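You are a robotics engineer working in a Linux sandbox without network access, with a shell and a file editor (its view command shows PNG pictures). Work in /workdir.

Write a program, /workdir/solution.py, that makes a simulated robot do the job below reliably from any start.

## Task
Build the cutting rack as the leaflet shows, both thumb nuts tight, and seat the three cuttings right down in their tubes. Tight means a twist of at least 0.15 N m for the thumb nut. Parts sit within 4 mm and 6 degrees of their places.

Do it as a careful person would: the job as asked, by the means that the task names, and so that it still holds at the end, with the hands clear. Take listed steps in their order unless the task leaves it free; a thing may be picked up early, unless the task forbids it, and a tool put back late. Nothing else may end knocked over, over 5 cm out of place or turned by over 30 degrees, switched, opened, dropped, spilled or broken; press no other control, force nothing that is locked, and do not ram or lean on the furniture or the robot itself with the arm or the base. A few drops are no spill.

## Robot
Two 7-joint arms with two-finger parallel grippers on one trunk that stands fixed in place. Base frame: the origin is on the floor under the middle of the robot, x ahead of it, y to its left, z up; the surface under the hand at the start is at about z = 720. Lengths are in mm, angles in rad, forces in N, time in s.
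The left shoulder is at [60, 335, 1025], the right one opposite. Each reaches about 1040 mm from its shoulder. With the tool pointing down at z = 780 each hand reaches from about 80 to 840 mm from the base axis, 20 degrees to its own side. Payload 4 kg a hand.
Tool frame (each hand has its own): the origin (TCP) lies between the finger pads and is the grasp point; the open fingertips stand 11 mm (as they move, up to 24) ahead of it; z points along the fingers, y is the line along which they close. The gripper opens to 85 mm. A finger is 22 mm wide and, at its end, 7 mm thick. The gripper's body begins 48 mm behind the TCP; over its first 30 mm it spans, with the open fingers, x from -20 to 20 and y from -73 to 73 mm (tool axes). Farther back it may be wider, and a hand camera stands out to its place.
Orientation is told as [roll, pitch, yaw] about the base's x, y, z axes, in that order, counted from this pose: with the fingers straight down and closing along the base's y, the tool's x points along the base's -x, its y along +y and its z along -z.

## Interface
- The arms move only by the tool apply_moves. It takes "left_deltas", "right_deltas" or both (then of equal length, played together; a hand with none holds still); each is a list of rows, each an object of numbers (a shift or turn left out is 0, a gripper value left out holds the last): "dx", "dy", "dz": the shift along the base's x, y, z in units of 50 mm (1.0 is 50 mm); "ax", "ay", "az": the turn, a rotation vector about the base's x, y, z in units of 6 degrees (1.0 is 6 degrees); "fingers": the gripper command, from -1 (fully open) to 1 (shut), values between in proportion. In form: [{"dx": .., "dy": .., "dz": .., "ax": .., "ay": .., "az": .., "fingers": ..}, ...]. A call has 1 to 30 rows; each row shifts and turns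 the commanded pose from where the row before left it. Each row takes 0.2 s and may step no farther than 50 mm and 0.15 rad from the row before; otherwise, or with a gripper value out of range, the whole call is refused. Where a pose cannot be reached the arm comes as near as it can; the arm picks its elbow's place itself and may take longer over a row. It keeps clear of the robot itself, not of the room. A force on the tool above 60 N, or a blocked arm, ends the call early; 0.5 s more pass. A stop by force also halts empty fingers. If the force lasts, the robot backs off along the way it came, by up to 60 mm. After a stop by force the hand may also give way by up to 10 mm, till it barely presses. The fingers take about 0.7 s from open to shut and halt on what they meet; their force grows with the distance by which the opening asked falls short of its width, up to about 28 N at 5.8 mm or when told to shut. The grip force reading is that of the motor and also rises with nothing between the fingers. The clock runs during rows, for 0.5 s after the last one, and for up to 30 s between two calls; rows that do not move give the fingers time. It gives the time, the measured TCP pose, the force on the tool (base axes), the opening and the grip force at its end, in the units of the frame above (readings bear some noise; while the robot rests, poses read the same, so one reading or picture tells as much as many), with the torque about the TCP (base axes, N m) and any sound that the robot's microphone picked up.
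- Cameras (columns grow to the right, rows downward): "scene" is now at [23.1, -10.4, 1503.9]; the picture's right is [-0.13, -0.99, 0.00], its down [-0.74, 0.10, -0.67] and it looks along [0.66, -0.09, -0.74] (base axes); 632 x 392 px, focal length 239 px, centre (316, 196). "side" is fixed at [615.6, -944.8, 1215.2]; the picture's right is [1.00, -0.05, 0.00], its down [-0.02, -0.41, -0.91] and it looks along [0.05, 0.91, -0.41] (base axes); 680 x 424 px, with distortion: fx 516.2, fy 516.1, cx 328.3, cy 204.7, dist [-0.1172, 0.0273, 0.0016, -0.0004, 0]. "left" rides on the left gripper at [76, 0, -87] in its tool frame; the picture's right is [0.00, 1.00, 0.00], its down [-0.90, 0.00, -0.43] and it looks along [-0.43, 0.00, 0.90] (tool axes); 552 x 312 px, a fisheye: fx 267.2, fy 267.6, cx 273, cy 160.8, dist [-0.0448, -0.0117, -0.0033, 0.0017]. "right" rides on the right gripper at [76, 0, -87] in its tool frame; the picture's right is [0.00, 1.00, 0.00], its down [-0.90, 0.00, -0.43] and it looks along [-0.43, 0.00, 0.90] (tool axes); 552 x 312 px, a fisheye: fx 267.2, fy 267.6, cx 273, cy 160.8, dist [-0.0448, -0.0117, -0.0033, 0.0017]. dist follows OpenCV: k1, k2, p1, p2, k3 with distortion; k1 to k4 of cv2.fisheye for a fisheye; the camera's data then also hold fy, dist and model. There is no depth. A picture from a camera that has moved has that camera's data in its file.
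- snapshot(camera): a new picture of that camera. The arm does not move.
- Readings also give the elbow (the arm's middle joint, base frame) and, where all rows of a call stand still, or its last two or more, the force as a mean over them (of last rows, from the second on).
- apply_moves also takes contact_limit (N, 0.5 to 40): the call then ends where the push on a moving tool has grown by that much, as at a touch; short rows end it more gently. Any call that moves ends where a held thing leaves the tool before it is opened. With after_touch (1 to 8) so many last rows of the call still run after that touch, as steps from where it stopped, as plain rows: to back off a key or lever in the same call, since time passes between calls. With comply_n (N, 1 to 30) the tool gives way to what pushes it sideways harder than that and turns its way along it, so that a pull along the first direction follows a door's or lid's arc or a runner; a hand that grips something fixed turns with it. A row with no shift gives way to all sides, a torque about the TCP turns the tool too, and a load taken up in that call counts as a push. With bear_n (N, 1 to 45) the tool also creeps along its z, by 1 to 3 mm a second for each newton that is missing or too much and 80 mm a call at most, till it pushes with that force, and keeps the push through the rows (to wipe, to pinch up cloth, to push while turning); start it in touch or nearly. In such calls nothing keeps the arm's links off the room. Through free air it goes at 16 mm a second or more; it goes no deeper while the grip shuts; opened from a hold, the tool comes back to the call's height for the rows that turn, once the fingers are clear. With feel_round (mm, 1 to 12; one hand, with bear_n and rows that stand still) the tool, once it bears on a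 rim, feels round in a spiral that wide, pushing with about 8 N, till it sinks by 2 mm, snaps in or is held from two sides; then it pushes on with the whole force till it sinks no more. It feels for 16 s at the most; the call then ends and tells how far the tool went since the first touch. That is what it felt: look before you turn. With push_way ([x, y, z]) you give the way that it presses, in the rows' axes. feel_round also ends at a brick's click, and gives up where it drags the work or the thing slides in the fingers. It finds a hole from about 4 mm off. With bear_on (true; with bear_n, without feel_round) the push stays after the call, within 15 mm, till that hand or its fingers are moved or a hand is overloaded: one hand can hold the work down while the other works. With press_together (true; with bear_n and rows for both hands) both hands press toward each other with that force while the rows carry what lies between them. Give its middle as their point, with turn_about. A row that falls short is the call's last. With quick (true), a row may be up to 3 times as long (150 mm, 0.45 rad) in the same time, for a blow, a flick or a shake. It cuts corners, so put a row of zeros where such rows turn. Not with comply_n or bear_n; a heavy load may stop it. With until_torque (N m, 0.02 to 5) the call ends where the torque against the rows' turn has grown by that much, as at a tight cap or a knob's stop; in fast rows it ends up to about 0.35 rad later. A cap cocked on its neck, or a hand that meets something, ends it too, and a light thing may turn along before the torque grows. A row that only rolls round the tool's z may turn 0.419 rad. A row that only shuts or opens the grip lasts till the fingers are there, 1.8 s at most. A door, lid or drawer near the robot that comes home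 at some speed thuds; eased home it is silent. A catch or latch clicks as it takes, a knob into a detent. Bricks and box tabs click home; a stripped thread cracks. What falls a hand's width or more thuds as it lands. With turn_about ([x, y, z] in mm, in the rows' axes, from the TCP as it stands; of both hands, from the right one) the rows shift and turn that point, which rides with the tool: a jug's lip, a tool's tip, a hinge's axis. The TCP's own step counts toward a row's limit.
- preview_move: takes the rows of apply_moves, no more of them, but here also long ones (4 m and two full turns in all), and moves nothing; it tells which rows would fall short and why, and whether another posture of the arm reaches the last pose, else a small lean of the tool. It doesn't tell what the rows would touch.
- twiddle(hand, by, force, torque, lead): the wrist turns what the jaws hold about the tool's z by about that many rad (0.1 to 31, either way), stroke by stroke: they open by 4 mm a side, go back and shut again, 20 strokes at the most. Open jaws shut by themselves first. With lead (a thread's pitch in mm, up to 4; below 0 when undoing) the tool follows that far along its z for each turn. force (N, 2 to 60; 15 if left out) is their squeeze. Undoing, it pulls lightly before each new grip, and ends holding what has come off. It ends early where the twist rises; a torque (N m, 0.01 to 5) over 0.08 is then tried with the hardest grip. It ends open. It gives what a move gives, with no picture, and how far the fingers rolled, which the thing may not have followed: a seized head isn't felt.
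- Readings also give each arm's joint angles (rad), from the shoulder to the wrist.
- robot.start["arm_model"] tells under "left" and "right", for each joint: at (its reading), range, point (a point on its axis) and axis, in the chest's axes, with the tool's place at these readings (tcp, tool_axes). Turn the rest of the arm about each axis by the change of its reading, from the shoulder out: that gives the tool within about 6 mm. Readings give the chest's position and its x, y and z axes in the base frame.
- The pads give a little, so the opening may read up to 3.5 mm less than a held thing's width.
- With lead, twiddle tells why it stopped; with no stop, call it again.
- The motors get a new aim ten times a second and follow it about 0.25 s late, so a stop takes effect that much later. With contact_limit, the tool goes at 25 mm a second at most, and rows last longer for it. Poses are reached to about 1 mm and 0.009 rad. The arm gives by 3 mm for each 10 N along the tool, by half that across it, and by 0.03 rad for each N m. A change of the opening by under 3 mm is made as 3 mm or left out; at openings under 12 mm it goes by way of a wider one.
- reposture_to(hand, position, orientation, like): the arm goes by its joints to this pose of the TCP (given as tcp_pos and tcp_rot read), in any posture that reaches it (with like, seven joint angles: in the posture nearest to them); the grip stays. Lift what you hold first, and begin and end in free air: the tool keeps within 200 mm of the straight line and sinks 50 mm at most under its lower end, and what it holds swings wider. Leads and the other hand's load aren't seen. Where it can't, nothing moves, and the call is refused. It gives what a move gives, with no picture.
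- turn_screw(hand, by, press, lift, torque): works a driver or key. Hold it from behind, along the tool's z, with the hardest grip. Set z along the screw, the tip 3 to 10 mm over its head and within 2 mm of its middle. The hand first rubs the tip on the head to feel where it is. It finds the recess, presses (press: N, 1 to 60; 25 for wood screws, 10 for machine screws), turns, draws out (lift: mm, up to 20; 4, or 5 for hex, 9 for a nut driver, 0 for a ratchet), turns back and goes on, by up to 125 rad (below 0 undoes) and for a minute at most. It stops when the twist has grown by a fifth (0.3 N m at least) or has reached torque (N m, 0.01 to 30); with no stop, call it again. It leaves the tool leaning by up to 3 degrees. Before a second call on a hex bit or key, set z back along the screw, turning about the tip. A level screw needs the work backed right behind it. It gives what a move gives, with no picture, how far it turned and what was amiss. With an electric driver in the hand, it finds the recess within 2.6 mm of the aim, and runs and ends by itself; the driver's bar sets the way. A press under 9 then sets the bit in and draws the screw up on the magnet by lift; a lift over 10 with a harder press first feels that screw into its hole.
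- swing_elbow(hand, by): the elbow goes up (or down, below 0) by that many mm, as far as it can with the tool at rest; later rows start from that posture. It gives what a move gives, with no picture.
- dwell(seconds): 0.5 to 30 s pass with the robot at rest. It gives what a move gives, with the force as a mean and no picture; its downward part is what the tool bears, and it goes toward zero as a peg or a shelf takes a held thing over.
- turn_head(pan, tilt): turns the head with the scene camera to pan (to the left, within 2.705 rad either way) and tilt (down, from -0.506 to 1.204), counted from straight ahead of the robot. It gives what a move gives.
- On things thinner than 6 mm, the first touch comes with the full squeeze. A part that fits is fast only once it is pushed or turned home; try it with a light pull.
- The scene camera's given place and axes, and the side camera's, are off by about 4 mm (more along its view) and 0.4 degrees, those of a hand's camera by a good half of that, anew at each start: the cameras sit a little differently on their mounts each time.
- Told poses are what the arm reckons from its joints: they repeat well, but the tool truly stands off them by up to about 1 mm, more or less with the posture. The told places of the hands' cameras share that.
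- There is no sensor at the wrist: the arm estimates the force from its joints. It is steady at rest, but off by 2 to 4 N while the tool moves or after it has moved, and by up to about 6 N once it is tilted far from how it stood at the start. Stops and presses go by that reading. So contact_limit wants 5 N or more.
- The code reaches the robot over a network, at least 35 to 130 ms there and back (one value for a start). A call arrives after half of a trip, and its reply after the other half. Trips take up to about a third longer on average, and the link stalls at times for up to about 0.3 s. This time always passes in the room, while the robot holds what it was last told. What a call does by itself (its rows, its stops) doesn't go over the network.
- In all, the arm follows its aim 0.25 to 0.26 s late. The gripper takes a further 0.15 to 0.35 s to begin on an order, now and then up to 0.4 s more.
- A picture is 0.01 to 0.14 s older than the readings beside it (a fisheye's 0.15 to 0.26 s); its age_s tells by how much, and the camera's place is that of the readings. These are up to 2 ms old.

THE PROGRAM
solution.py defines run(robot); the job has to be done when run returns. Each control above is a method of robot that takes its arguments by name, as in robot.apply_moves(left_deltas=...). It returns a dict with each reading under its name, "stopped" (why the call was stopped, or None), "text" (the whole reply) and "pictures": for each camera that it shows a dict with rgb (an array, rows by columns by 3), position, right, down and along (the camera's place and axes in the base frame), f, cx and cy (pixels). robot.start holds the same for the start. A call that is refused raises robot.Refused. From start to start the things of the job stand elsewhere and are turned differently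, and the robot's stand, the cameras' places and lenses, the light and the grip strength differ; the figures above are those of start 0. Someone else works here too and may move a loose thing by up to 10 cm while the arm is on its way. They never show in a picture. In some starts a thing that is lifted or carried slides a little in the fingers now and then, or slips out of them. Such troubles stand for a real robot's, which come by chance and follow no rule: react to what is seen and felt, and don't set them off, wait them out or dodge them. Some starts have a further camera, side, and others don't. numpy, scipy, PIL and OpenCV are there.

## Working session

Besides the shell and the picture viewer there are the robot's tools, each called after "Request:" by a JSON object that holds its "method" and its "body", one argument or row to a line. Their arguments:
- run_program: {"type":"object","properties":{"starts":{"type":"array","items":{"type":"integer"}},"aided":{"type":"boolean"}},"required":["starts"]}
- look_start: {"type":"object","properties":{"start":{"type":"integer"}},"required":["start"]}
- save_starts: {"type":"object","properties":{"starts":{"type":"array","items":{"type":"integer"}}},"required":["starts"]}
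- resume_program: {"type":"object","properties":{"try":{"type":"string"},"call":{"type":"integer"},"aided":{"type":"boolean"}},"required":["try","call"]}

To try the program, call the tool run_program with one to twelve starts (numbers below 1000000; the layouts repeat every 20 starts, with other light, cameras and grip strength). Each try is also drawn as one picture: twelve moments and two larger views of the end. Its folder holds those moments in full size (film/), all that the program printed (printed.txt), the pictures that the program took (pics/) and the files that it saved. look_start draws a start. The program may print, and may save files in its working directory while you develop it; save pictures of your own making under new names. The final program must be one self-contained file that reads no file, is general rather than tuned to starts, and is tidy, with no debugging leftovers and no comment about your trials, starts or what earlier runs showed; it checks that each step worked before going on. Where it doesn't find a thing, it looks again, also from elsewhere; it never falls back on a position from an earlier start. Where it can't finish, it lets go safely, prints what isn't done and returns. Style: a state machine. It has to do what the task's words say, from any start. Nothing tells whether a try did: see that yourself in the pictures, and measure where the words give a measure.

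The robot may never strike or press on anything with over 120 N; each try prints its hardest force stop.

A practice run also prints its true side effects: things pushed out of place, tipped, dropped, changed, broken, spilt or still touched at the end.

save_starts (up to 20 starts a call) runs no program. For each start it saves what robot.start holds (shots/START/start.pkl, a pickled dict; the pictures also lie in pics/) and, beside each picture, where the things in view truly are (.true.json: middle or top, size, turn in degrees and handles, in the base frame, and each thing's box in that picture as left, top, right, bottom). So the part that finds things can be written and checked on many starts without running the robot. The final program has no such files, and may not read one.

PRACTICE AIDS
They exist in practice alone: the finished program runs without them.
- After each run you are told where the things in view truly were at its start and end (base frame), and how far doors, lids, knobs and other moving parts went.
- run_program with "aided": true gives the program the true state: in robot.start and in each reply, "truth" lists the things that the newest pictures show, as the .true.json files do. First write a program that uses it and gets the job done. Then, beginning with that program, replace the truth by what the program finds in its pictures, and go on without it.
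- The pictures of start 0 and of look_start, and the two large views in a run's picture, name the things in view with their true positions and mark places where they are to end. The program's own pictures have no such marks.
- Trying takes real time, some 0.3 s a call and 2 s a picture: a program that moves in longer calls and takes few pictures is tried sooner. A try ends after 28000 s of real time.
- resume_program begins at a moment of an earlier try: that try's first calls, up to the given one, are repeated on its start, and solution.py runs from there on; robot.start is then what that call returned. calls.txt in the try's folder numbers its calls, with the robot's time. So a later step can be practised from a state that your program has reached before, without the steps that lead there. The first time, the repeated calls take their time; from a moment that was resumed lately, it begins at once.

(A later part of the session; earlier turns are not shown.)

```bash
cd /workdir; cat src/d_*.py src/e_*.py
```

```text
# --------------------------------------------------------------------- hands

WRIST = 309.5  # from the TCP back to the middle of the wrist
UPPER_ARM, FOREARM = 420.0, 315.0
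STANDOFF = 45.0  # how far back along the tool the hand stops to look
LEAST_REACH, REACH = 300.0, 728.0  # from the shoulder to the middle of the wrist
LOW_ELBOW = 960.0  # below this height the arm may meet the furniture round the table
KEEP_OUT = Model(bulk=[box(330, 300, 0, 910, x=965, y=645), box(600, 200, 0, 850, x=650, y=-780)])  # to both sides of it

# Where the left hand waits, the right one's pose being mirrored: place, forward lean, yaw and joint angles.
Station = namedtuple("Station", "place lean yaw joints")
PARKED = Station((450, 390, 1000), 0.0, 2.6, (-0.7, 0.5, -0.9, 1.6, 0.4, 1.3, 0.0))
LEVEL = Station((700, 230, 1000), 1.5, np.pi, (0.3, 0.8, 0.0, 2.2, 0.0, -1.45, 0.0))  # the wrist bent upward


class Setback(Exception):
    """A check has failed."""


def tool_pose(position, lean, yaw):
    """The tool pointing down, turned about the vertical, then leaned by a rotation vector."""
    return shift(*position) @ turn(lean) @ turn(yaw * Z) @ DOWN


def yaw_of(tool):
    return np.arctan2(-tool[..., 1, 0] - tool[..., 0, 1], tool[..., 1, 1] - tool[..., 0, 0])


def station_for(tool):
    return LEVEL if tool[2, 2] > -0.3 else PARKED


def rows_through(poses, stride, spin=0.145):
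    """The rows of apply_moves that lead from the first pose through the others."""
    rows = []
    for start, end in zip(poses, poses[1:]):
        step, rotation = (end - start)[:3, 3], rotation_between(start, end)
        count = int(max(norm(step) / stride, norm(rotation) / spin)) + 1
        values = np.r_[step / 50, rotation / np.radians(6)] / count
        rows += [dict(zip(("dx", "dy", "dz", "ax", "ay", "az"), map(float, values))) for _ in range(count)]
    return rows


class Hand:
    """One arm with its gripper and its camera."""

    def __init__(self, robot, name):
        self.robot, self.name = robot, name
        self.side = 1 if name == "left" else -1
        self.middle_yaw = 2.6 * self.side  # here the last joint is in the middle of its range
        self.shoulder = np.array([60, 330 * self.side, 0]) + robot.start["chest position"]
        self.ruled_out = []  # poses that the arm has failed to reach, or to grip in
        self.take_readings(robot.start)
        self.told_mount = inverse(self.pose) @ camera_pose(robot.start["pictures"][name])
        self.mount, self.mount_support = self.told_mount, 0.0

    def take_readings(self, reply):
        self.pose = shift(*reply[self.name + "_tcp_pos"])
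        self.pose[:3, :3] = Rotation.from_euler("xyz", reply[self.name + "_tcp_rot"]).as_matrix() @ DOWN[:3, :3]
        self.opening = reply[self.name + "_gripper_width"]
        self.holding = self.opening > 1.5 and reply[self.name + "_grip_force"] > 12
        self.joints = np.array(reply[self.name + "_joint angles"])
        self.torque = np.array(reply[self.name + "_torque"])
        self.elbow_height = reply[self.name + "_elbow"][2]

    def call(self, control, **arguments):
        try:
            reply = getattr(self.robot, control)(**arguments)
        except self.robot.Refused as refusal:
            raise Setback(f"the robot refused {control}: {refusal}")
        self.take_readings(reply)
        return reply

    def play(self, rows, **options):
        """Plays rows; tells why they were stopped, if they were."""
        was_holding = self.holding
        stopped = self.call("apply_moves", **{self.name + "_deltas": rows}, **options)["stopped"]
        if was_holding and not self.holding and "fingers" not in rows[0]:
            raise Setback("the part slipped out of the fingers")
        return stopped

    def follow(self, poses, stride, batch=30, **options):
        """Plays the rows through some poses; between batches it raises a low elbow, or stops if that goes on sinking."""
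        rows, before = rows_through([self.pose, *poses], stride) + [{}], self.elbow_height
        for first in range(0, len(rows), batch):
            if first and self.elbow_height < LOW_ELBOW:
                self.call("swing_elbow", hand=self.name, by=LOW_ELBOW + 40 - self.elbow_height)
                if self.elbow_height < min(before - 10, LOW_ELBOW + 20):
                    return "the elbow sinks too low"
            before = self.elbow_height
            stopped = self.play(rows[first:first + batch], **options)
            if stopped:
                return stopped
        return None

    def move(self, poses, stride=40.0, exact=True):
        """Moves through free air, with a second go at the last pose if the first one misses it."""
        low = min(apply(pose, -WRIST * Z)[2] for pose in poses) < LOW_ELBOW
        for path in (poses, poses[-1:]):
            stopped = self.follow(path, stride, batch=5 if low else 30)
            miss, skew = norm((self.pose - poses[-1])[:3, 3]), norm(rotation_between(self.pose, poses[-1]))
            if not stopped and (miss < 6 and skew < 0.05 or not exact):
                return
            if stopped or miss > 25 or skew > 0.2:
                break
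        self.ruled_out.append(poses[-1])
        raise Setback(stopped or "the arm fell short")

    def creep(self, *poses, force=7.0):
        """Moves slowly through the poses until the tool meets that force."""
        self.follow(poses, 3.0, contact_limit=force)

    def feel_down(self):
        """Presses down lightly and circles until the held part sinks in."""
        self.play([{}, {}], bear_n=8, feel_round=3, push_way=[0, 0, -1])

    def wipe(self, way):
        """Drags the fingertips along under a light push."""
        self.play(rows_through([self.pose, shift(*way) @ self.pose], 4.0), bear_n=7)

    def tighten(self, tool):
        """Makes slow clockwise strokes with the hardest grip; tells the greatest twist that they met.

        The twist is what letting go takes off the wrist. The strokes differ in length, as the pads hold better
        on some of a nut's facets, and end once two of them were clearly tight or all of them loose.
        """
        opening, twists = self.opening, [0.0]
        for stroke in range(30):
            self.set_fingers(0)
            end = self.pose @ turn((0.5 + 0.15 * stroke % 0.4) * Z)
            self.play(rows_through([self.pose, end], 5.0, spin=0.04))
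            strained = self.torque
            self.set_fingers(opening)
            twists = sorted(twists + [(self.torque - strained) @ tool[:3, 2]])
            self.move([tool], 5)
            if twists[-2] > 1.4 * TIGHT or stroke > 6 and twists[-2] < 0.6 * TIGHT:
                break
        return twists[-1]

    def set_fingers(self, opening):
        if abs(opening - self.opening) > 2:
            self.play([{"fingers": float(np.clip(1 - 2 * opening / FULL_OPENING, -1, 1))}])

    def pose_at(self, station):
        return tool_pose(np.multiply(station.place, [1, self.side, 1]), -station.lean * Y, station.yaw * self.side)

    def is_at(self, station):
        return norm((self.pose - self.pose_at(station))[:3, 3]) < 5

    def reposture(self, station):
        """Goes by the joints to a station, which also undoes any drift of the arm's posture."""
        pose = self.pose_at(station)
        angles = Rotation.from_matrix((pose @ DOWN)[:3, :3]).as_euler("xyz")
        self.call("reposture_to", hand=self.name, position=pose[:3, 3].tolist(),
                  orientation=angles.tolist(), like=list(station.joints))

    def look(self):
        picture = self.robot.snapshot(camera=self.name)["pictures"][self.name]
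        if self.mount_support < 0.8 and self.opening > FULL_OPENING - 2:
            mount, support = true_mount(picture, self.told_mount, self.opening)
            if support > max(self.mount_support, 0.5):
                self.mount, self.mount_support = mount, support
        return View(picture, self.pose @ self.mount, [(finger_shade(round(self.opening)), self.pose)])

    def glide(self, goals, stride=25.0):
        """Poses from here through the goals, turning the way that keeps the last joint in its range."""
        nears = [self.middle_yaw - self.side * self.joints[6]] + [self.middle_yaw] * len(goals)
        stops = [np.r_[pose[:3, 3], swing(-Z, pose[:3, 2]), nearest_angle(yaw_of(pose), near)]
                 for pose, near in zip([self.pose, *goals], nears)]
        poses = []
        for start, end in zip(stops, stops[1:]):
            change = end - start
            count = int(max(norm(change[:3]), 175 * (norm(change[3:6]) + abs(change[6]))) / stride) + 1
            poses += [tool_pose(values[:3], values[3:6], values[6]) for values in np.linspace(start, end, count + 1)]
        return poses

    def within_reach(self, pose):
        """The pose, moved level to or from the shoulder if it is too far or too near for the arm."""
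        arm = pose[:3, 3] - WRIST * pose[:3, 2] - self.shoulder
        limits = np.sqrt(np.maximum(np.square([LEAST_REACH - 10, REACH + 2]) - arm[2] ** 2, 0))
        return shift(*(np.clip(norm(arm[:2]), *limits) - norm(arm[:2])) * unit(arm[:2])) @ pose

    def reaches(self, *goals):
        """Asks the robot whether the arm gets through these poses."""
        rows = rows_through([self.within_reach(pose) for pose in self.glide(goals, stride=100)], 200, spin=1)
        return "every row is in reach" in self.robot.preview_move(**{self.name + "_deltas": rows})["text"]

    def forearm_to(self, wrist):
        """The forearm's direction with the wrist at a place and the elbow as high as it goes."""
        stretch, line = norm(wrist - self.shoulder)[..., None], unit(wrist - self.shoulder)
        along = np.clip((stretch ** 2 + FOREARM ** 2 - UPPER_ARM ** 2) / (2 * stretch * FOREARM), -1, 1)
        return along * line - np.sqrt(1 - along ** 2) * unit(Z - line[..., 2:] * line)

    def strain(self, tools):
        """How awkward each tool pose is for the arm and its camera; infinite where it is out of the question."""
        position, forward = tools[..., :3, 3], tools[..., :3, 2]
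        wrist = position - WRIST * forward
        stretch, straight = norm(wrist - self.shoulder), (self.forearm_to(wrist - STANDOFF * forward) * forward).sum(-1)
        outward = unit((position - self.shoulder) * [1, 1, 0])
        ahead, aside = (forward * outward).sum(-1), np.cross(outward, forward)[..., 2]
        twist = np.abs(nearest_angle(yaw_of(tools) - self.middle_yaw, 0))
        sight = tools[..., 2, :3] @ unit(15 * Z - self.told_mount[:3, 3])
        cost = (np.abs(stretch - np.clip(stretch, 330, 690)) / 100 + np.maximum(-self.side * position[..., 1] - 200, 0) / 300
                + 3 * np.minimum(ahead, 0) ** 2 + aside ** 2 + 0.05 * twist ** 2 + (1 + sight))
        possible = ((LEAST_REACH < stretch) & (stretch < REACH) & (straight > -0.42) & (twist < 2.7)
                    & (ahead > -0.6) & (forward[..., 2] < 0.3) & (KEEP_OUT.distance(wrist) > 47))
        for pose in self.ruled_out:
            possible &= (norm(position - pose[:3, 3]) > 60) | ((tools[..., :3, :3] * pose[:3, :3]).sum((-1, -2)) < 2.94)
        return np.where(possible, cost, np.inf)


# ------------------------------------------------------------------ planning

TRAVEL_MARGIN = 12

Plan = namedtuple("Plan", "cost hand grasp start goal pick place")


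def clearances(points, obstacles):
    """How near each point comes to the table or to one of the (model, pose) pairs, up to 20 mm."""
    least = np.minimum(points[..., 2] - TABLE_HEIGHT, 20.0)
    for model, pose in obstacles:
        local = apply(inverse(pose), points)
        close = ((local > model.low - 20) & (local < model.high + 20)).all(-1)
        if close.any():
            least[close] = np.minimum(least[close], model.distance(local[close]))
    return least


def room_at(tool, width, play, obstacles):
    """The hand's clearance while it comes to a part open and rises with it shut."""
    opened = apply(tool, hand_cloud(round(min(width + play, FULL_OPENING))))
    shut = apply(tool, hand_cloud(round(width)))
    swept = [opened - back * tool[:3, 2] for back in (0, STANDOFF / 2, STANDOFF)] + [shut + up * Z for up in (1, 20, 45)]
    return clearances(np.concatenate(swept), obstacles).min()


def roomy_opening(tool, width, obstacles):
    """The widest opening that keeps the fingers as clear as they can be."""
    rooms = [room_at(tool, width, play, obstacles) for play in PLAYS]
    return min(FULL_OPENING, width + next(play for play, room in zip(PLAYS, rooms) if room >= min(5, rooms[-1])))


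def stances(hand, kind, pose, holds, obstacles):
    """Tool poses for each grasp and each like turn of a part, and their strains; infinite where plainly blocked."""
    alike = np.array([pose @ turn(2 * np.pi * k / kind.turns * Z) for k in range(kind.turns)])
    tools = alike @ np.array([grasp.pose for grasp in holds])[:, None]
    strain = np.maximum(hand.strain(tools), hand.strain(shift(z=kind.entry + 5) @ tools))
    lowest = (tools[..., 2, :3] @ HAND_BODY.corners.T).min(-1) + tools[..., 2, 3]
    strain[lowest < TABLE_HEIGHT + BOARD_THICKNESS] = np.inf
    openings = [grasp.width + PLAYS[-1] for grasp in holds]
    tips = np.array([rectangle(8, opening / 2 + 6, z=fingertip(opening)) for opening in openings])
    possible = np.isfinite(strain)
    blocked = clearances(apply_each(tools, tips[:, None])[possible], obstacles).min(-1) < 0.5
    strain[possible] += np.where(blocked, np.inf, 0)
    return tools, strain


def best_stance(tools, strains, width, obstacles):
    """The least costly of some tool poses that has room, as (cost, pose)."""
    best = np.inf, None
    for k in np.argsort(strains):
        if strains[k] >= best[0]:
            break
        room = room_at(tools[k], width, PLAYS[-1], obstacles)
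        cost = strains[k] + 0.3 * max(3 - room, 0)
        if room > 0.5 and cost < best[0]:
            best = cost, tools[k]
    return best


def plan_transfer(hands, kind, holds, start, goal, obstacles):
    """The best hand and grasp to take a part from one pose to another, or None."""
    options = []
    for hand in hands:
        ends = [stances(hand, kind, pose, holds, obstacles) for pose in (start, goal)]
        for k, grasp in enumerate(holds):
            bound = grasp.cost + sum(strains[k].min() for _, strains in ends)
            options.append((bound, hand, grasp, [(tools[k], strains[k]) for tools, strains in ends]))
    best = Plan(np.inf, *[None] * 6)
    for bound, hand, grasp, ends in sorted(options, key=lambda option: option[0]):
        if bound >= best.cost:
            break
        pick_cost, pick = best_stance(*ends[0], grasp.width, obstacles)
        if pick is not None:
            place_cost, place = best_stance(*ends[1], grasp.width, obstacles)
            if grasp.cost + pick_cost + place_cost < best.cost:
                best = Plan(grasp.cost + pick_cost + place_cost, hand, grasp, start, goal, pick, place)
    return best if best.hand else None


def layings(kind, spots, obstacles):
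    """Poses in which a part lies clear on one of some spots, those with its top toward the robot first."""
    for spot, angle, rest in product(spots, (0, 0.8, -0.8, 1.6, -1.6, np.pi), kind.rests):
        facing = turn((np.pi + angle - np.arctan2(rest[1, 2], rest[0, 2])) * Z) @ rest
        pose = shift(*spot - apply(facing, kind.model.centre) * [1, 1, 0]) @ facing
        if clearances(apply(pose, kind.skin), obstacles[1:]).min() > 10:
            yield pose


def plan_laying(hands, kind, start, spots, seat, obstacles):
    """A transfer that lays a part on a free spot, from where it can go to its seat, or None."""
    for goal in layings(kind, spots, obstacles):
        plan = plan_transfer(hands, kind, kind.holds + kind.rescues, start, goal, obstacles)
        if plan and plan_transfer(hands, kind, kind.holds, goal, seat, obstacles):
            return plan
    return None


def plan_touch(hands, kind, pose, obstacles):
    """A hand and a pose for its shut fingertips on top of a part; the pose is None where there is no room."""
    skin, centre = apply(pose, kind.skin), apply(pose, kind.model.centre)
    top = [*centre[:2], skin[norm((skin - centre)[:, :2]) < 15, 2].max()]
    tools = np.array([tool_pose(top, lean, yaw) @ shift(z=-fingertip(0))
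                      for lean in lattice((0.6, 0.6, 0), (0.2, 0.2, 1)) for yaw in np.arange(8) * np.pi / 4])
    options = [(*best_stance(tools, hand.strain(tools) + 1 + tools[:, 2, 2], 0, obstacles), hand) for hand in hands]
    _, tool, hand = min(options, key=lambda option: option[0])
    return hand, tool


def way_into_open(kind, pose, spot, last_way, obstacles):
    """A shift that takes a part away from its neighbours and toward a free spot, but not back where it came from."""
    skin, centre = apply(pose, kind.skin), apply(pose, kind.model.centre)

    def merit(way):
        room = sum(np.sort(clearances(skin + share * way, obstacles[1:]))[:20].mean() for share in (0.3, 1))
        return room + 0.03 * way @ unit(spot - centre)

    return max((way for way in circle(35, sides=16) if way @ last_way > -1), key=merit)


def plan_turning(hands, point):
    """A hand and its pose for turning a nut at a point, leaning just enough to keep the elbow bent."""
    for lean, hand in product(np.arange(0, 0.3, 0.005), hands):
        outward = unit((point - hand.shoulder) * [1, 1, 0])
        tool = tool_pose(point, lean * np.cross(outward, Z), np.pi) @ shift(z=-18.5)
        if np.isfinite(hand.strain(shift(*8 * outward) @ tool)):
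            return hand, tool
    raise Setback("the nut is out of reach")


def least_lifts(hand, poses, load, obstacles):
    """How far each tool pose has to be raised for the hand and its load, points in its frame, to clear everything."""
    cloud = np.r_[hand_cloud(round(hand.opening)), load]
    heights = ndimage.maximum_filter(terrain(obstacles), 2 * TRAVEL_MARGIN + 1) + TRAVEL_MARGIN
    lifts = np.zeros(len(poses))
    for _ in range(3):
        raised = np.array([hand.within_reach(shift(z=lift) @ pose) for pose, lift in zip(poses, lifts)])
        lifts += np.maximum(-height_above(heights, apply_each(raised, cloud)), 0)
    return lifts


def route(hand, goal, load, obstacles):
    """Poses from the hand to the goal that rise over whatever is in the way."""
    poses = hand.glide([goal])
    lifts = ndimage.maximum_filter1d(least_lifts(hand, poses, load, obstacles), 3)
    lifts = np.minimum(np.maximum.accumulate(lifts), np.maximum.accumulate(lifts[::-1])[::-1])
    return [hand.within_reach(shift(z=lift) @ pose) for pose, lift in zip(poses + [goal], [*lifts, 0])]
```

```bash
cd /workdir; cat src/f_*.py
```

```text
# --------------------------------------------------------------------- scene

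FIXED = np.array([2, 2, 1.2, 0.003, 0.003, 0.005])  # how far the rack may be off its known pose
LEAST_SCORE = 0.3
LEAST_SUPPLY_SCORE = 0.35
LEAST_PROMISE = 0.12  # from here on a find is worth a closer look


class Part:
    def __init__(self, kind):
        self.kind = kind
        self.pose = None  # None while its whereabouts are unknown
        self.home = None  # its pose as supplied
        self.last_seen = WORK_AREA.mean(0)
        self.strayed = False
        self.dragged = np.zeros(3)  # the last shift that it was given with the fingertips
        self.false_leads = []  # places where a closer look did not find it

    def lose(self, pose):
        self.pose, self.last_seen, self.strayed = None, apply(pose, self.kind.model.centre), True

    def promise(self, find):
        """A find's score, with more trust in what is near where the part was lost and has not misled before."""
        score, centre = find[0], apply(find[1], self.kind.model.centre)
        doubts = sum(norm(centre - place) < 20 for place in self.false_leads)
        return score * 0.7 ** doubts * np.exp(-norm((centre - self.last_seen)[:2]) / 600)


class Scene:
    """What is known to be on the table."""

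    def __init__(self):
        self.base = None
        self.fixtures = []
        self.parts = [Part(kind) for kind, count in SUPPLY.items() for _ in range(count)]

    def missing(self):
        return [part for part in self.parts if part.pose is None]

    def obstacles(self, without=None):
        parts = [(part.kind.model, part.pose) for part in self.parts if part.pose is not None and part is not without]
        return [*self.fixtures, *parts, (KEEP_OUT, np.eye(4))]

    def board_points(self, margin=0.0):
        model, pose = self.fixtures[0]
        points = WORK_AREA + BOARD_THICKNESS * Z
        return points[model.distance(apply(inverse(pose), points) * [1, 1, 0] - Z) < margin]

    def resting_places(self):
        """Points on the table round the board, on the board, on the base and on the rail."""
        places = [self.board_points(35) - BOARD_THICKNESS * Z]
        for model, pose in self.fixtures[:2] + [item for item in self.obstacles() if item[0] is RAIL.model]:
            top = WORK_AREA * [1, 1, 0] + apply(pose, model.corners)[:, 2].max() * Z
            places.append(top[model.distance(apply(inverse(pose), top - 2 * Z)) < 0])
        places = np.concatenate(places)
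        covered = [model.distance(apply(inverse(pose), places + 4 * Z)) < 0 for model, pose in self.fixtures[:2]]
        return places[~np.any(covered, 0)]

    def free_spots(self, part):
        """Places on the board with room round them, near the robot and the rack, best first."""
        points = self.board_points(-0.5)[::7]
        room = np.min([model.distance(apply(inverse(pose), points + 5 * Z)) for model, pose in self.obstacles(part)[1:]], 0)
        room = np.minimum(room, points[:, 0] - points[:, 0].min() + 10)
        merit = np.minimum(room, 70) - 0.15 * np.maximum(points[:, 0] - 660, 0) - 0.03 * np.abs(points[:, 1])
        spots = []
        for _ in range(3):
            spots.append(points[merit.argmax()])
            merit[norm(points - spots[-1]) < 70] = -np.inf
        return spots

    def classify(self, views):
        for view in views:
            view.classify((self.board_points(-0.5) if self.fixtures else WORK_AREA)[::3], self.obstacles()[1:])

    def find_rack(self, views, rack):
        """The pose of the base under the rack as far as it is built, level on the board; or None."""
        self.classify(views)
        found = search(rack, views, [shift(z=BASE.stand)], WORK_AREA + BOARD_THICKNESS * Z)
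        if found and found[0][0] > 0.45:
            return placed(turn(nearest_angle(2 * heading(found[0][1]), 0) / 2 * Z), found[0][1][:3, 3])
        return None

    def find_base(self, views):
        self.base = self.find_rack(views, BASE)
        if self.base is not None:
            self.fixtures = [(BASE.holder, self.base @ shift(z=-BASE.stand)), (BASE.model, self.base)]

    def follow_rack(self, views, rack):
        """If the rack is no longer where it was, takes the board to have been moved with all that is on it."""
        in_place = locate(rack.model, self.base, views, FIXED)[1] > 0.55
        found = None if in_place else self.find_rack(views, rack)
        if found is not None:
            change = found @ inverse(self.base)
            self.base, self.fixtures = found, [(model, change @ pose) for model, pose in self.fixtures]
            for part in self.parts:
                part.pose, part.home = (pose if pose is None else change @ pose for pose in (part.pose, part.home))
                part.last_seen = apply(change, part.last_seen)

    def find_supplied(self, views):
        """Looks for the missing parts as they are supplied, standing on the board or in holders."""
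        self.classify(views)
        for kind in SUPPLY:
            wanted = [part for part in self.missing() if part.kind is kind]
            finds = search(kind, views, [shift(z=kind.stand)], self.board_points(), self.obstacles()) if wanted else []
            if kind.holder:
                finds = [self.refit_with_holder(kind, views, *find) for find in finds[:6]]
            for score, pose in sorted(finds, key=lambda find: -find[0]):
                if wanted and score > LEAST_SUPPLY_SCORE and self.has_room(kind, pose):
                    part = wanted.pop()
                    part.pose = part.home = pose
                    if kind.holder:
                        self.fixtures.append((kind.holder, pose @ shift(z=-kind.stand)))

    def refit_with_holder(self, kind, views, score, pose):
        """A find's score and pose, taking the edges of the holder under it into account."""
        both = Model.joined([(kind.model, np.eye(4)), (kind.holder, shift(z=-kind.stand))])
        facing = self.base if kind.round else turn(heading(pose) * Z)
        pose, support = locate(both, placed(facing, pose[:3, 3]), views, (4, 4, 1, 0.005, 0.005, 0.03), self.obstacles())
        return np.sqrt(score * support), pose

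    def find_fallen(self, kind, views, around, within, guesses):
        """The poses in which a part may lie near a place, as (score, pose), best first."""
        self.classify(views)
        places = self.resting_places()
        places = places[norm((places - around)[:, :2]) < within]
        finds = search(kind, views, kind.rests + kind.props, places, self.obstacles(), guesses, leaning=True)
        return [(score, pose) for score, pose in finds if self.has_room(kind, pose)]

    def has_room(self, kind, pose):
        """Whether a pose keeps off the known parts, but for what goes through their holes."""
        return all((part.kind.model.distance(apply(inverse(part.pose) @ pose, kind.inside)) < 0).mean()
                   < (0.05 if part.kind is kind else 0.5) for part in self.parts if part.pose is not None)
```

```bash
cd /workdir; head -c 28000 src/g_*.py
```

```text
# ------------------------------------------------------------------- the job

# Viewpoints: the TCP's place from the base or from a part, and the tool's forward lean.
SURVEYS = ([(-130, y, 210, 0.6) for y in (-250, 0, 250)],
           [(-40, y, 190, 0.5) for y in (-330, -110, 110, 300)],
           [(-190, y, 150, 0.7) for y in (-330, -110, 110, 300)])
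CLOSE_VIEWPOINTS = [(-30, -90, 65, 0.6), (-100, 0, 50, 1.1), (-30, 90, 65, 0.6)]
LEAFLET_VIEWPOINTS = [(130, -40, 170, 1.35), (170, -90, 160, 1.3), (60, 0, 170, 1.5), (150, 90, 170, 1.35)]
RACK_VIEWPOINTS = [(-110, y, 200, 0.6) for y in (-70, 70)]
INSPECTION_VIEWPOINTS = [(-105, -45, 140, 1.3), (-90, 45, 160, 1.15)]

# How far a guessed pose may be off, usually and at worst: three shifts and three turns.
NEARBY = np.array([[3, 3, 1.5, 0.04, 0.04, 0.05], [9, 9, 1.5, 0.04, 0.04, 0.15]])
SEATED = np.array([[1.5, 1.5, 2, 0.03, 0.03, 0.03], [4.5, 4.5, 6, 0.09, 0.09, 0.09]])
IN_HAND = np.array([[2.5, 0.5, 2, 0.02, 0.09, 0.015], [5.5, 0.7, 5.5, 0.025, 0.35, 0.025]])
IN_MORTISE = np.array([0.5, 0.5, 0.1, 0.005, 0.003, 0.01])

MOST_LEAN = 0.04  # of the finished rack
TRIES_PER_STEP = 12


def misfit(kind, pose, goal):
    """How far a part is from a goal pose: sideways, upward and in angle."""
    offset = apply(pose, kind.model.centre) - apply(goal, kind.model.centre)
    twist = 0 if kind.round else nearest_angle(2 * heading(inverse(goal) @ pose), 0) / 2
    return norm(offset[:2]), offset[2], np.hypot(norm(swing(pose[:3, 2], goal[:3, 2])), twist)


def sits_at(kind, pose, goal):
    return pose is not None and (np.abs(misfit(kind, pose, goal)) < kind.tolerance).all()


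def deep_in(kind, pose, goal):
    """Whether a part is so far into its seat that drawing it out could lift the rack."""
    sideways, upward, _ = misfit(kind, pose, goal)
    return sideways < 10 and upward < kind.entry - 22


def tool_for(kind, held, tool, goal):
    """The tool pose nearest to the given one that brings the held part to a goal."""
    pose = tool @ held
    pose = turn(swing(pose[:3, 2], goal[:3, 2])) @ pose
    if not kind.round:
        pose = pose @ turn(-nearest_angle(2 * heading(inverse(goal) @ pose), 0) / 2 * Z)
    return placed(pose, goal[:3, 3]) @ inverse(held)


class Job:
    """The state machine. Each state is a method that returns the next state."""

    def __init__(self, robot):
        self.hands = [Hand(robot, "right"), Hand(robot, "left")]
        self.hand = None  # the hand at work; the other one is parked
        self.scene = Scene()
        self.steps = []
        self.seated = {}  # step: its part
        self.tight = set()
        self.inspected = False
        self.turned = Counter()  # step: how far its nut has been spun
        self.setbacks = Counter()
        self.searches = 0  # for the part that is lost
        self.step = self.part = self.plan = None
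        self.held = None  # the carried part's pose in the tool frame
        self.goal = None  # where the carried part is to go

    def run(self):
        state = self.get_ready
        while state:
            try:
                state = state()
            except Setback as setback:
                state = self.recover(state, setback)
        self.report()

    # ---- moving

    def use(self, hand):
        if self.hand not in (None, hand):
            self.go_to(PARKED)
        self.hand = hand

    def load(self):
        """Points of the carried part in the tool frame, and what is in the way of it and of the hand."""
        if self.held is None:
            return np.zeros((0, 3)), self.scene.obstacles()
        return self.part.kind.model.cloud(self.held), self.scene.obstacles(self.part)

    def route_to(self, goal):
        return route(self.hand, goal, *self.load())

    def go_to(self, station):
        hand = self.hand
        if not hand.is_at(station):
            if not hand.is_at(station_for(hand.pose)):
                hand.move(self.route_to(hand.pose_at(station_for(hand.pose))), exact=False)
            hand.reposture(station)

    def can_reach(self, *goals):
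        """Whether the hand gets through some poses, if need be after a fresh start from a station."""
        hand, station = self.hand, station_for(goals[0])
        bent_down = station is LEVEL and self.held is None and hand.joints[5] > 0
        if not bent_down and hand.reaches(*goals):
            return True
        self.go_to(station)
        return hand.reaches(*goals)

    def travel(self, goal, exact=True):
        self.can_reach(goal)
        self.hand.move(self.route_to(goal), exact=exact)

    def back_off(self):
        self.hand.move([self.hand.within_reach(self.hand.pose @ shift(z=-STANDOFF))], 15)

    def let_go(self, width, play=PLAYS[0]):
        hand = self.hand
        if self.held is not None:
            self.part.pose, self.held = hand.pose @ self.held, None
        hand.set_fingers(min(width + play, roomy_opening(hand.pose, width, self.scene.obstacles(self.part))))
        self.back_off()

    def reach_in(self, tool):
        """Brings the open fingers from the standoff to a tool pose, stopping at any touch."""
        self.hand.move([self.hand.within_reach(tool @ shift(z=10 - STANDOFF))])
        for _ in range(2):
            self.hand.creep(tool)
            if norm((self.hand.pose - tool)[:3, 3]) < 2.5:
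                return
        self.back_off()
        raise Setback("something is in the way of the fingers")

    def press_on(self, part, force, drag=None):
        """Sets the shut fingertips down on top of a part, if there is room, and may drag it some way."""
        hand, tool = plan_touch(self.hands, part.kind, part.pose, self.scene.obstacles(part))
        if tool is not None:
            self.use(hand)
            hand.set_fingers(0)
            self.travel(shift(z=30) @ tool)
            hand.creep(shift(z=-6) @ tool, force=force)
            if drag is not None:
                hand.wipe(drag)
            hand.move([shift(z=40) @ hand.pose], 15)

    # ---- seeing

    def look_from(self, viewpoint, anchor=None):
        """A view from beside an anchor, or the base, with the hand on that side unless a part is being carried."""
        if anchor is None:
            base = self.scene.base if self.scene.base is not None else shift(*WORK_AREA.mean(0) + [-30, 0, 30])
            position = anchor = apply(base, viewpoint[:3])
        else:
            position = anchor + viewpoint[:3]
        if self.held is None:
            self.use(self.hands[int(anchor[1] > 60)])
            self.hand.set_fingers(FULL_OPENING)
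        tool = tool_pose(position, -viewpoint[3] * Y, np.pi)
        lift, = least_lifts(self.hand, [tool], *self.load())
        self.travel(shift(z=lift) @ tool, exact=False)
        return self.hand.look()

    def look_over(self, viewpoints):
        return [self.look_from(point) for point in viewpoints[::-1 if self.hand is self.hands[1] else 1]]

    def sight_part(self, part, guesses, views, spreads, **options):
        """Locates a part near one of some guessed poses, or farther off if it fits clearly better there; else None."""
        kind, blockers, fits = part.kind, self.scene.obstacles(part), []
        for guess in guesses:
            for spread, bonus in zip(spreads, (0.08, 0)):
                pose, support = locate(kind.model, guess, views, spread, blockers, kind.gains, **options)
                fits.append((support + bonus, pose if support > kind.least_support else None))
        pose = max(fits, key=lambda fit: fit[0])[1]
        if pose is not None and kind is TUBE and part.strayed:
            for_it, against = (mouth_evidence(way, views[0], blockers) for way in (pose, pose @ END_FOR_END))
            if against > for_it + 0.05:
                return pose @ END_FOR_END
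        return pose

    def sight_held(self, view):
        tool, spreads = self.hand.pose, [np.minimum(IN_HAND[0], self.part.kind.leeway_held), IN_HAND[1]]
        return self.sight_part(self.part, [tool @ self.held], [view], spreads, axes=tool, pivot=apply(tool, 15 * Z))

    def sight_seated(self, part, guesses, views):
        return self.sight_part(part, guesses, views, np.minimum(SEATED, part.kind.leeway))

    def sight_base(self, views, blockers=()):
        """The base's pose as the views show it, going by all the wooden parts of the rack; else None."""
        wood = [step for step in self.seated if step.kind in (UPRIGHT, RAIL)]
        blockers = [*blockers, *((step.kind.model, part.pose) for step, part in self.seated.items() if step not in wood)]
        pose, support = locate(rack_after(wood).model, self.scene.base, views, FIXED, blockers, pivot=self.scene.base[:3, 3])
        return pose if support > BASE.least_support else None

    def stud_offset(self, base, view, blockers):
        """How far the studs that the step's part goes over stand off their places, on average."""
        offsets = []
        for step, part in self.seated.items():
            if step.kind is UPRIGHT and abs(step.seat[1] - self.step.seat[1]) < 100:
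                seat = self.seat_of(step, base)
                others = [item for item in self.scene.obstacles(part) if item[1] is not self.part.pose]
                pose, _ = locate(UPRIGHT.model, seat, [view], IN_MORTISE, others + blockers, pivot=seat[:3, 3])
                offsets.append(apply(pose, 77 * Z) - apply(seat, 77 * Z))
        return np.mean(offsets, 0) * [1, 1, 0]

    def seat(self):
        return self.seat_of(self.step, self.scene.base)

    def seat_of(self, step, base):
        """Where a step's part goes; a nut that is not yet tight stands higher."""
        return base @ shift(*step.seat) @ shift(z=NUT_TRAVEL * (step.kind is NUT and step not in self.tight))

    # ---- states

    def get_ready(self):
        for hand in self.hands:
            hand.look()
            hand.reposture(PARKED)
        return self.survey

    def survey(self):
        """Looks for the base and the parts, from other places while something is missing."""
        for viewpoints in SURVEYS:
            views = self.look_over(viewpoints)
            if self.scene.base is None:
                self.scene.find_base(views)
            if self.scene.base is not None:
                self.scene.find_supplied(views)
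            if not self.scene.missing():
                break
        if self.scene.base is None:
            raise Setback("the rack's base is not in sight")
        return self.read_leaflet

    def read_leaflet(self):
        for viewpoint in LEAFLET_VIEWPOINTS:
            colours = colours_on_leaflet(self.look_from(viewpoint))
            if colours:
                self.steps = assembly_steps(colours)
                return self.choose
        raise Setback("the leaflet can't be read")

    def choose(self):
        """Takes up the first open step, with a lost part for it or else the nearest one."""
        self.step = next(iter(self.open_steps()), None)
        self.part = self.seated.get(self.step)
        if self.step is None:
            return self.inspect
        if self.part:
            return self.fasten
        spare = [part for part in self.scene.parts if part.kind is self.step.kind and part not in self.seated.values()]
        self.part = min(spare, key=lambda part: 0 if part.pose is None else norm((part.pose - self.seat())[:3, 3]))
        return self.seek if self.part.pose is None else self.plan_move

    def seek(self):
        """Looks over the table for a lost part, from other places after each failure."""
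        part = self.part
        views = self.look_over(SURVEYS[self.searches % len(SURVEYS)])
        self.searches += 1
        self.scene.follow_rack(views, rack_after(self.seated))
        guesses = [pose for pose in (self.seat(), part.home) if pose is not None]
        finds = self.scene.find_fallen(part.kind, views, part.last_seen, np.inf, guesses)
        if max(map(part.promise, finds), default=0) < LEAST_PROMISE:
            raise Setback("the part is not in sight")
        part.pose = max(finds, key=part.promise)[1]
        return self.study

    def study(self):
        """Makes out from close by how a part lies."""
        part, lead = self.part, self.part.pose
        centre = apply(lead, part.kind.model.centre)
        views = [self.look_from(point, centre) for point in CLOSE_VIEWPOINTS]
        part.pose = None
        finds = self.scene.find_fallen(part.kind, views, centre, part.kind.model.radius / 2 + 20, [lead])
        if not finds or finds[0][0] < LEAST_SCORE:
            part.false_leads.append(centre)
            raise Setback("a closer look does not show the part")
        part.pose, part.false_leads = finds[0][1], []
        return self.verify if sits_at(part.kind, part.pose, self.seat()) else self.plan_move

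    def plan_move(self):
        """Plans to take the part to its seat or, failing that, to lay it down in a handier pose."""
        part, kind, obstacles = self.part, self.part.kind, self.scene.obstacles(self.part)
        for _ in range(8):
            self.plan = plan = (
                plan_transfer(self.hands, kind, kind.holds, part.pose, self.seat(), obstacles)
                or plan_laying(self.hands, kind, part.pose, self.scene.free_spots(part), self.seat(), obstacles))
            if not plan:
                break
            self.use(plan.hand)
            if station_for(plan.pick) is LEVEL:
                self.go_to(LEVEL)
            if self.can_reach(plan.pick, plan.place):
                return self.approach
            plan.hand.ruled_out.append(plan.place if plan.hand.reaches(plan.pick) else plan.pick)
        return self.nudge

    def nudge(self):
        """Drags a part that can't be taken hold of toward the open."""
        part, spot = self.part, self.scene.free_spots(self.part)[0]
        part.dragged = way_into_open(part.kind, part.pose, spot, part.dragged, self.scene.obstacles(part))
        self.press_on(part, 7, part.dragged)
        part.lose(part.pose)
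        raise Setback("there is no room to take hold of the part")

    def approach(self):
        """Stops short of the part and looks whether it is still where it was seen."""
        part, plan = self.part, self.plan
        self.hand.set_fingers(roomy_opening(plan.pick, plan.grasp.width, self.scene.obstacles(part)))
        self.travel(plan.pick @ shift(z=-STANDOFF))
        part.pose = self.sight_part(part, [plan.start], [self.hand.look()], np.minimum(NEARBY, part.kind.leeway))
        if part.pose is None:
            part.lose(plan.start)
            raise Setback("the part is not where it was seen")
        sideways, upward, angle = misfit(part.kind, part.pose, plan.start)
        if np.hypot(sideways, upward) > 5 or angle > 0.12:
            raise Setback("the part lies a little differently")
        return self.pick

    def pick(self):
        hand, part, plan = self.hand, self.part, self.plan
        grip = apply(inverse(plan.start) @ plan.pick, 15 * Z)
        before, after = apply(plan.start, grip), apply(part.pose, grip)
        self.reach_in(shift(*after - before) @ turn(rotation_between(plan.start, part.pose) * Z, before) @ plan.pick)
        hand.set_fingers(0)
        slack = min(4, part.kind.slack + self.setbacks[self.step] / 3)
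        if not hand.holding or not -4 < hand.opening - plan.grasp.width < slack:
            width = hand.opening
            hand.ruled_out.append(plan.pick)
            self.let_go(plan.grasp.width)
            if part.strayed:
                part.lose(plan.start)
            raise Setback(f"the fingers shut at {width} mm")
        self.held, self.goal, self.searches = inverse(plan.pick) @ plan.start, plan.goal, 0
        if not sits_at(part.kind, plan.goal, self.seat()):
            return self.lay_down
        return self.insert if deep_in(part.kind, part.pose, plan.goal) else self.align

    def align(self):
        """Sees the held part and the rack in one picture and brings the part over its seat."""
        hand, kind = self.hand, self.part.kind
        tool = tool_for(kind, self.held, self.plan.place, self.goal)
        aside = kind.aside + 10 * (self.setbacks[self.step] % 3)
        for _ in range(3):
            self.travel(shift(-aside, 0, kind.entry + 22) @ tool)
            view = hand.look()
            pose = self.sight_held(view)
            base = None if pose is None else self.sight_base([view], [(kind.model, pose)])
            if base is None:
                raise Setback("the part and the rack can't both be made out")
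            self.held, self.goal = inverse(hand.pose) @ pose, self.seat_of(self.step, base)
            if kind in (RAIL, NUT):
                self.goal = shift(*self.stud_offset(base, view, [(kind.model, pose)])) @ self.goal
            before, tool = tool, tool_for(kind, self.held, tool, self.goal)
            if np.isinf(hand.strain(tool)) or room_at(tool, hand.opening, PLAYS[-1], self.scene.obstacles(self.part)) < -1:
                return self.put_back
            if norm(rotation_between(before, tool)) < 0.04:
                break
        hand.move([shift(z=kind.entry + height) @ tool for height in (22, 12)], 20)
        return self.insert

    def reorient(self):
        """Looks for the rack from higher up, with the part in hand."""
        self.scene.follow_rack(self.look_over(RACK_VIEWPOINTS), rack_after(self.seated))
        self.goal = self.seat()
        return self.align

    def insert(self):
        """Lowers the part by touch and lets go only once it is down, or too far in to be drawn out."""
        hand, kind = self.hand, self.part.kind
        tool = tool_for(kind, self.held, hand.pose, self.goal)
        over = shift(z=min(kind.entry, (hand.pose - tool)[2, 3]) + 3) @ tool
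        hand.creep(over, shift(z=-3) @ tool, force=kind.push)
        if (hand.pose - tool)[2, 3] > kind.snag:
            hand.feel_down()
            if kind.tolerance[1] < (hand.pose - tool)[2, 3] < kind.entry / 2:
                hand.creep(shift(z=-3) @ tool, force=kind.push)
        pose = self.sight_held(hand.look())
        if pose is not None:
            self.held = inverse(hand.pose) @ pose
        pose = hand.pose @ self.held
        if not sits_at(kind, pose, self.goal) and not deep_in(kind, pose, self.goal):
            hand.move([shift(z=kind.entry + 12 - (hand.pose - tool)[2, 3]) @ hand.pose], 10)
            raise Setback("the part does not go in")
        self.let_go(max(hand.opening, self.plan.grasp.width), kind.release)
        return self.verify

    def verify(self):
        part, view = self.part, self.hand.look()
        base = self.sight_base([view], [(part.kind.model, part.pose)])
        seat = self.seat() if base is None else self.seat_of(self.step, base)
        part.pose = self.sight_seated(part, [seat, part.pose], [view])
        if not sits_at(part.kind, part.pose, seat):
            if part.pose is None or not deep_in(part.kind, part.pose, seat):
                part.lose(seat)
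            raise Setback("the part does not sit in its place")
        self.seated[self.step] = part
        if part.kind is not NUT:
            part.pose = self.seat()
        for hand in self.hands:
            hand.ruled_out.clear()
        return self.choose

    def fasten(self):
        """Spins the nut down the length of its thread, then tightens it."""
        nut = self.part
        home = shift(*apply(nut.pose, 10 * Z)[:2], apply(self.scene.base, self.step.seat)[2])
        hand, tool = plan_turning(self.hands, apply(home, 10 * Z))
        self.use(hand)
        hand.set_fingers(40)
        self.travel(tool @ shift(z=-STANDOFF))
        if not sits_at(NUT, self.sight_seated(nut, [nut.pose], [hand.look()]), nut.pose):
            del self.seated[self.step]
            nut.lose(nut.pose)
            raise Setback("the nut is not on its stud")
        self.reach_in(tool)
        for _ in range(5):
            reply = hand.call("twiddle", hand=hand.name, by=8, force=15, torque=1.6 * TIGHT, lead=THREAD_PITCH)
            self.turned[self.step] += reply["fingers rolled"]
            hand.move([tool], 5)
            if reply["stopped"]:
                break
        twist, nut.pose = hand.tighten(tool), home
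        hand.set_fingers(45)
        self.back_off()
        if twist < TIGHT:
            raise Setback(f"the nut has only stood up to {twist:.2f} N m")
        if self.turned[self.step] < 0.6 * 2 * np.pi * NUT_TRAVEL / THREAD_PITCH:
            raise Setback("the nut jams before it is down")
        print(f"{self.step.name}: stands up to {twist:.2f} N m")
        self.tight.add(self.step)
        return self.choose

    def lay_down(self):
        """Sets the held part down by touch, outside the rack."""
        self.travel(shift(z=self.part.kind.stand + 25) @ self.plan.place)
        self.hand.creep(shift(z=-8) @ self.plan.place)
        self.let_go(self.hand.opening)
        return self.choose

    def put_back(self):
        """Finds a place for a part that can't be fitted as it is held: its holder, or a free spot."""
        hand, part, obstacles = self.hand, self.part, self.scene.obstacles(self.part)
        self.setbacks[self.step] += 1
        spots, grasp = self.scene.free_spots(part), Grasp(inverse(self.held), hand.opening, 0)
        for goal in [part.home] * (part.home is not None) + list(layings(part.kind, spots, obstacles)):
            tools, strains = stances(hand, part.kind, goal, [grasp], obstacles)
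            _, tool = best_stance(tools[0], strains[0], grasp.width, obstacles)
            if tool is not None:
                break
        else:
            tool = placed(self.plan.pick, spots[0])
            tool = shift(z=spots[0][2] - apply(tool @ self.held, part.kind.skin)[:, 2].min()) @ tool
        self.plan = self.plan._replace(place=tool)
        return self.lay_down

    def inspect(self):
        """Looks at the finished rack from the front; a cutting that has risen or tipped is seated anew."""
        views = [self.look_from(point) for point in INSPECTION_VIEWPOINTS]
        base = self.sight_base(views)
        if base is None:
            self.scene.follow_rack(self.look_over(RACK_VIEWPOINTS), rack_after(self.seated))
            raise Setback("the rack is not in sight")
        for step, part in list(self.seated.items()):
            seat = self.seat_of(step, base)
            pose = self.sight_seated(part, [seat], views)
            if step.kind is RAIL and pose is not None and tilt_of(pose) > MOST_LEAN:
                return self.straighten
            if step.kind in CUTTINGS.values() and not sits_at(step.kind, pose, seat):
                self.step = step
                part.lose(seat)
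                del self.seated[step]
                raise Setback("the part no longer sits in its place")
        self.inspected = True
        return self.retire

    def straighten(self):
        """Presses the uprights of a leaning rack back into their mortises."""
        for step, part in self.seated.items():
            if step.kind is NUT:
                self.press_on(part, UPRIGHT.push)
        raise Setback("the rack was leaning")

    def retire(self):
        if self.held is not None and self.hand.holding:
            self.put_back()()
        if self.hand:
            self.go_to(PARKED)
        return None

    # ---- when a check fails

    def recover(self, state, setback):
        print(f"{self.step.name if self.step else state.__name__}: {setback}")
        self.setbacks[self.step] += 1
        if self.held is not None and not self.hand.holding:
            self.part.lose(self.hand.pose @ self.held)
            self.held = None
        if self.step not in self.seated:
            self.tight.discard(self.step)
        if state == self.retire:
            return None
        if self.setbacks[self.step] >= TRIES_PER_STEP:
            return self.retire
        if self.held is not None:
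            remedies = (self.put_back, self.align, self.reorient, self.align)
            return self.put_back if state == self.lay_down else remedies[self.setbacks[self.step] % 4]
        return self.choose if self.steps else self.survey

    def open_steps(self):
        return [step for step in self.steps if step not in (self.tight if step.kind is NUT else self.seated)]

    def report(self):
        if not self.steps:
            print("Not done: the whole job.")
        elif self.open_steps():
            print("Not done:", ", ".join(step.name for step in self.open_steps()) + ".")
        elif not self.inspected:
            print("Not done: all the parts were fitted, but the rack does not stand as it should.")
        else:
            print("The rack is built, both nuts are tight and the cuttings are seated.")


def run(robot):
    Job(robot).run()
```

```bash
cd /workdir; tail -c +28001 src/g_*.py; cat src/z_dev.py hook_drop.py
```

```text
# ---- practice harness (not part of the final program)
import pickle, time, traceback, builtins
np.set_printoptions(precision=1, suppress=True, linewidth=200)
_LOG = open("log.txt", "w")
_S = dict(t=0.0, truth=None, views=[], tag="", job=None)
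def _log(*a): builtins.print(f"{_S['t']:6.1f}", *a, file=_LOG, flush=True)
def print(*a): builtins.print(*a); _log("PRINT", *a)
def _fmt(T): return "None" if T is None else f"{T[:3,3]} rot {np.degrees(Rotation.from_matrix(T[:3,:3]).as_rotvec())}"
_NAMES = {"base": "rack base", "rack": "rack base", "upright": "upright", "rail": "rail", "thumb nut": "nut", "tube": "rooting", "green cutting": "ivy", "pink cutting": "nerve", "yellow cutting": "peper"}
def _true(kind, pose):
    if not _S["truth"] or pose is None: return ""
    c = apply(pose, kind.model.centre)
    ts = [t for t in _S["truth"] if _NAMES[kind.name] in t["name"]]
    if not ts: return "TRUE none"
    t = min(ts, key=lambda t: norm(np.array(t["centre"]) - c))
    return f"TRUE {t['centre']} err {c - t['centre']} yaw {t['yaw']} tilt {t['tilt']}"
_call = Hand.call
def _call2(self, control, **kw):
    t = time.time(); r = _call(self, control, **kw); _S["t"] = r["time"]
    if r.get("truth"): _S["truth"] = r["truth"]
    rows = kw.get(self.name + "_deltas")
    extra = {k: v for k, v in kw.items() if not k.endswith("_deltas") and k not in ("like", "hand")}
    notes = [l[:110] for l in r["text"].split("\n") if "out of reach" in l or "went since" in l or "rolled" in l or "sound" in l or "heard" in l]
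    _log("   ", self.name[0], control[:7], len(rows or []), extra or "", "->", self.pose[:3, 3], f"f{np.round(self.pose[:3,2]*100).astype(int)} y{yaw_of(self.pose):.2f} j{np.round(self.joints,1)} e{np.round(r[self.name+'_elbow']).astype(int)} w{self.opening} F", r[self.name + "_contact_force"], (r["stopped"] or "")[:140], *notes)
    return r
Hand.call = _call2
_tighten = Hand.tighten
def _tighten2(self, tool):
    seen = []
    sf = Hand.set_fingers
    def spy(s, o):
        b = s.torque; sf(s, o)
        if o > 0: seen.append(round(float((s.torque - b) @ tool[:3, 2]), 2))
    Hand.set_fingers = spy
    try: return _tighten(self, tool)
    finally: Hand.set_fingers = sf; _log("      TWISTS", seen)
Hand.tighten = _tighten2
_follow = Hand.follow
def _follow2(self, poses, stride, **o):
    s = _follow(self, poses, stride, **o)
    if 'contact_limit' not in o and (norm((self.pose - poses[-1])[:3, 3]) > 3 or norm(rotation_between(self.pose, poses[-1])) > 0.03): _log("      MISS", (self.pose - poses[-1])[:3, 3], np.degrees(rotation_between(poses[-1], self.pose)))
    return s
Hand.follow = _follow2
_reaches = Hand.reaches
def _reaches2(self, *goals):
    got = {}
    class Spy:
        def preview_move(s, **kw):
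            got.update(robot.preview_move(**kw)); return got
    robot, self.robot = self.robot, Spy()
    try: ok = _reaches(self, *goals)
    finally: self.robot = robot
    if not ok: _log("      NOREACH", self.name[0], *[g[:3, 3] for g in goals], got["text"][:200].replace("\n", "|"))
    return ok
Hand.reaches = _reaches2
_look = Hand.look
def _look2(self):
    got = {}
    class Spy:
        def snapshot(s, **kw):
            got.update(robot.snapshot(**kw)); return got
    robot, self.robot = self.robot, Spy()
    try: v = _look(self)
    finally: self.robot = robot
    if got.get("truth"): _S["truth"] = got["truth"]
    j = _S["job"]; p = dict(got["pictures"][self.name]); p["rgb"] = cv2.imencode(".png", np.asarray(p["rgb"]))[1]
    v.index = len(_S["views"])
    _S["views"].append(dict(tag=_S["tag"], step=j.step and j.step.name, hand=self.name, pic=p, cam=v.pose, tool=self.pose, opening=self.opening, truth=_S["truth"], t=_S["t"], held=j.held, base=j.scene.base,
        parts=[(q.kind.name, q.pose) for q in j.scene.parts], holders=[T for m, T in j.scene.fixtures], fits=[]))
    _log("    look", v.index, f"mount {self.mount_support:.2f}" if v.index < 6 else "")
    return v
Hand.look = _look2
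_locate = locate
_Q = dict(on=False)
def locate(model, guess, views, spread, *a, **kw):
    pose, support = _locate(model, guess, views, spread, *a, **kw)
    if _Q["on"]:
        kind = next((k for k in SUPPLY if k.model is model), None)
        d = inverse(guess) @ pose
        _log("      fit", kind.name if kind else "rack", f"{support:.2f}", pose[:3, 3], "moved", (pose - guess)[:3, 3], np.degrees(rotation_between(guess, pose)), f"tilt {np.degrees(tilt_of(pose)):.1f}", _true(kind, pose) if kind else "")
        for v in views: _S["views"][v.index]["fits"].append((kind.name if kind else "rack", guess, pose, support, np.array(spread)))
    return pose, support
def _loud(name):
    f = getattr(Job, name)
    def g(self, *a, **kw):
        _Q["on"] = True
        try: return f(self, *a, **kw)
        finally: _Q["on"] = False
    setattr(Job, name, g)
for _n in ("sight_part", "sight_base", "stud_offset"): _loud(_n)
_search = search
def search(kind, views, rests, *a, **kw):
    t = time.time(); f = _search(kind, views, rests, *a, **kw)
    _log("      search", kind.name, len(rests), f"{time.time()-t:.1f}s", "; ".join(f"{s:.2f} {np.round(apply(p, kind.model.centre)).astype(int)} t{np.degrees(tilt_of(p)):.0f}" for s, p in f[:4]), _true(kind, f[0][1]) if f else "")
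    return f
def _state(name):
    f = getattr(Job, name)
    def g(self):
        _S["tag"] = name; _log(name.upper(), self.step.name if self.step else "")
        r = f(self)
        if name == "plan_move" and self.plan: _log("      plan", self.plan.hand.name, f"{self.plan.cost:.2f}", self.plan.pick[:3, 3], np.round(self.plan.pick[:3, 2] * 100), self.plan.place[:3, 3], np.round(self.plan.place[:3, 2] * 100), "w", self.plan.grasp.width, "goal", self.plan.goal[:3, 3], "ruled out", [len(h.ruled_out) for h in self.hands])
        if name == "read_leaflet": _log("      ", [s.name for s in self.steps[-3:]])
        return r
    setattr(Job, name, g)
for _n in "get_ready survey seek study nudge read_leaflet plan_move approach pick align reorient insert verify fasten lay_down put_back inspect straighten retire".split(): _state(_n)
def run(robot):
    job = _S["job"] = Job(robot); t = time.time()
    try:
        if "dev_hook" in globals(): dev_hook(job, robot)
        job.run()
    except Exception:
        print(traceback.format_exc())
    finally:
        pickle.dump(_S["views"], open("views.pkl", "wb")); _log("real", round(time.time() - t), "cpu", round(time.process_time()))


def dev_hook(job, robot, WHICH=None):
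    rng = np.random.default_rng(int(abs(robot.start['left_tcp_pos'][0] * 10) + abs(robot.start['right_tcp_pos'][1] * 1000)))
    dropped = set()
    travel, recover = Job.travel, Job.recover
    def travel2(self, goal, exact=True):
        if self.held is not None and self.step not in dropped and _S['tag'] == 'align':
            dropped.add(self.step)
            if rng.random() < {"upright": 0.4, "rail": 0.4, "thumb nut": 0.7, "tube": 0.7}.get(self.part.kind.name, 0.7):
                path = route(self.hand, goal, self.part.kind.model.cloud(self.held), self.scene.obstacles(self.part))
                rows = rows_through([self.hand.pose, *path], 40)
                rows = rows[:min(len(rows), rng.integers(6, 15))]
                width = self.hand.opening
                self.hand.call("apply_moves", **{self.hand.name + "_deltas": rows})
                self.hand.set_fingers(min(85, width + 9))
                self.hand.call("dwell", seconds=1)
                self.hand.set_fingers(0)
                raise Setback("dropped by the harness")
        return travel(self, goal, exact)
    def fasten(self):
        self.tight.add(self.step)
        return self.choose
    def recover2(self, state, setback):
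        nxt = recover(self, state, setback)
        if self.setbacks[self.step] >= 8 and self.step and self.step.kind not in (UPRIGHT, RAIL) and self.held is None and state != self.retire:
            print("HARNESS SKIPS", self.step.name)
            self.seated.pop(self.step, None)
            self.steps = [s for s in self.steps if s is not self.step and not (self.step.kind is TUBE and s.kind in CUTTINGS.values() and s.seat[1] == self.step.seat[1])]
            if self.part in self.scene.parts: self.scene.parts.remove(self.part)
            return self.choose
        return nxt
    Job.travel, Job.fasten, Job.recover = travel2, fasten, recover2
    inspect, once = Job.inspect, []
    def inspect2(self):
        nxt = inspect(self)
        if nxt == self.retire and not once:
            once.append(1)
            return self.straighten
        return nxt
    Job.inspect = inspect2
```

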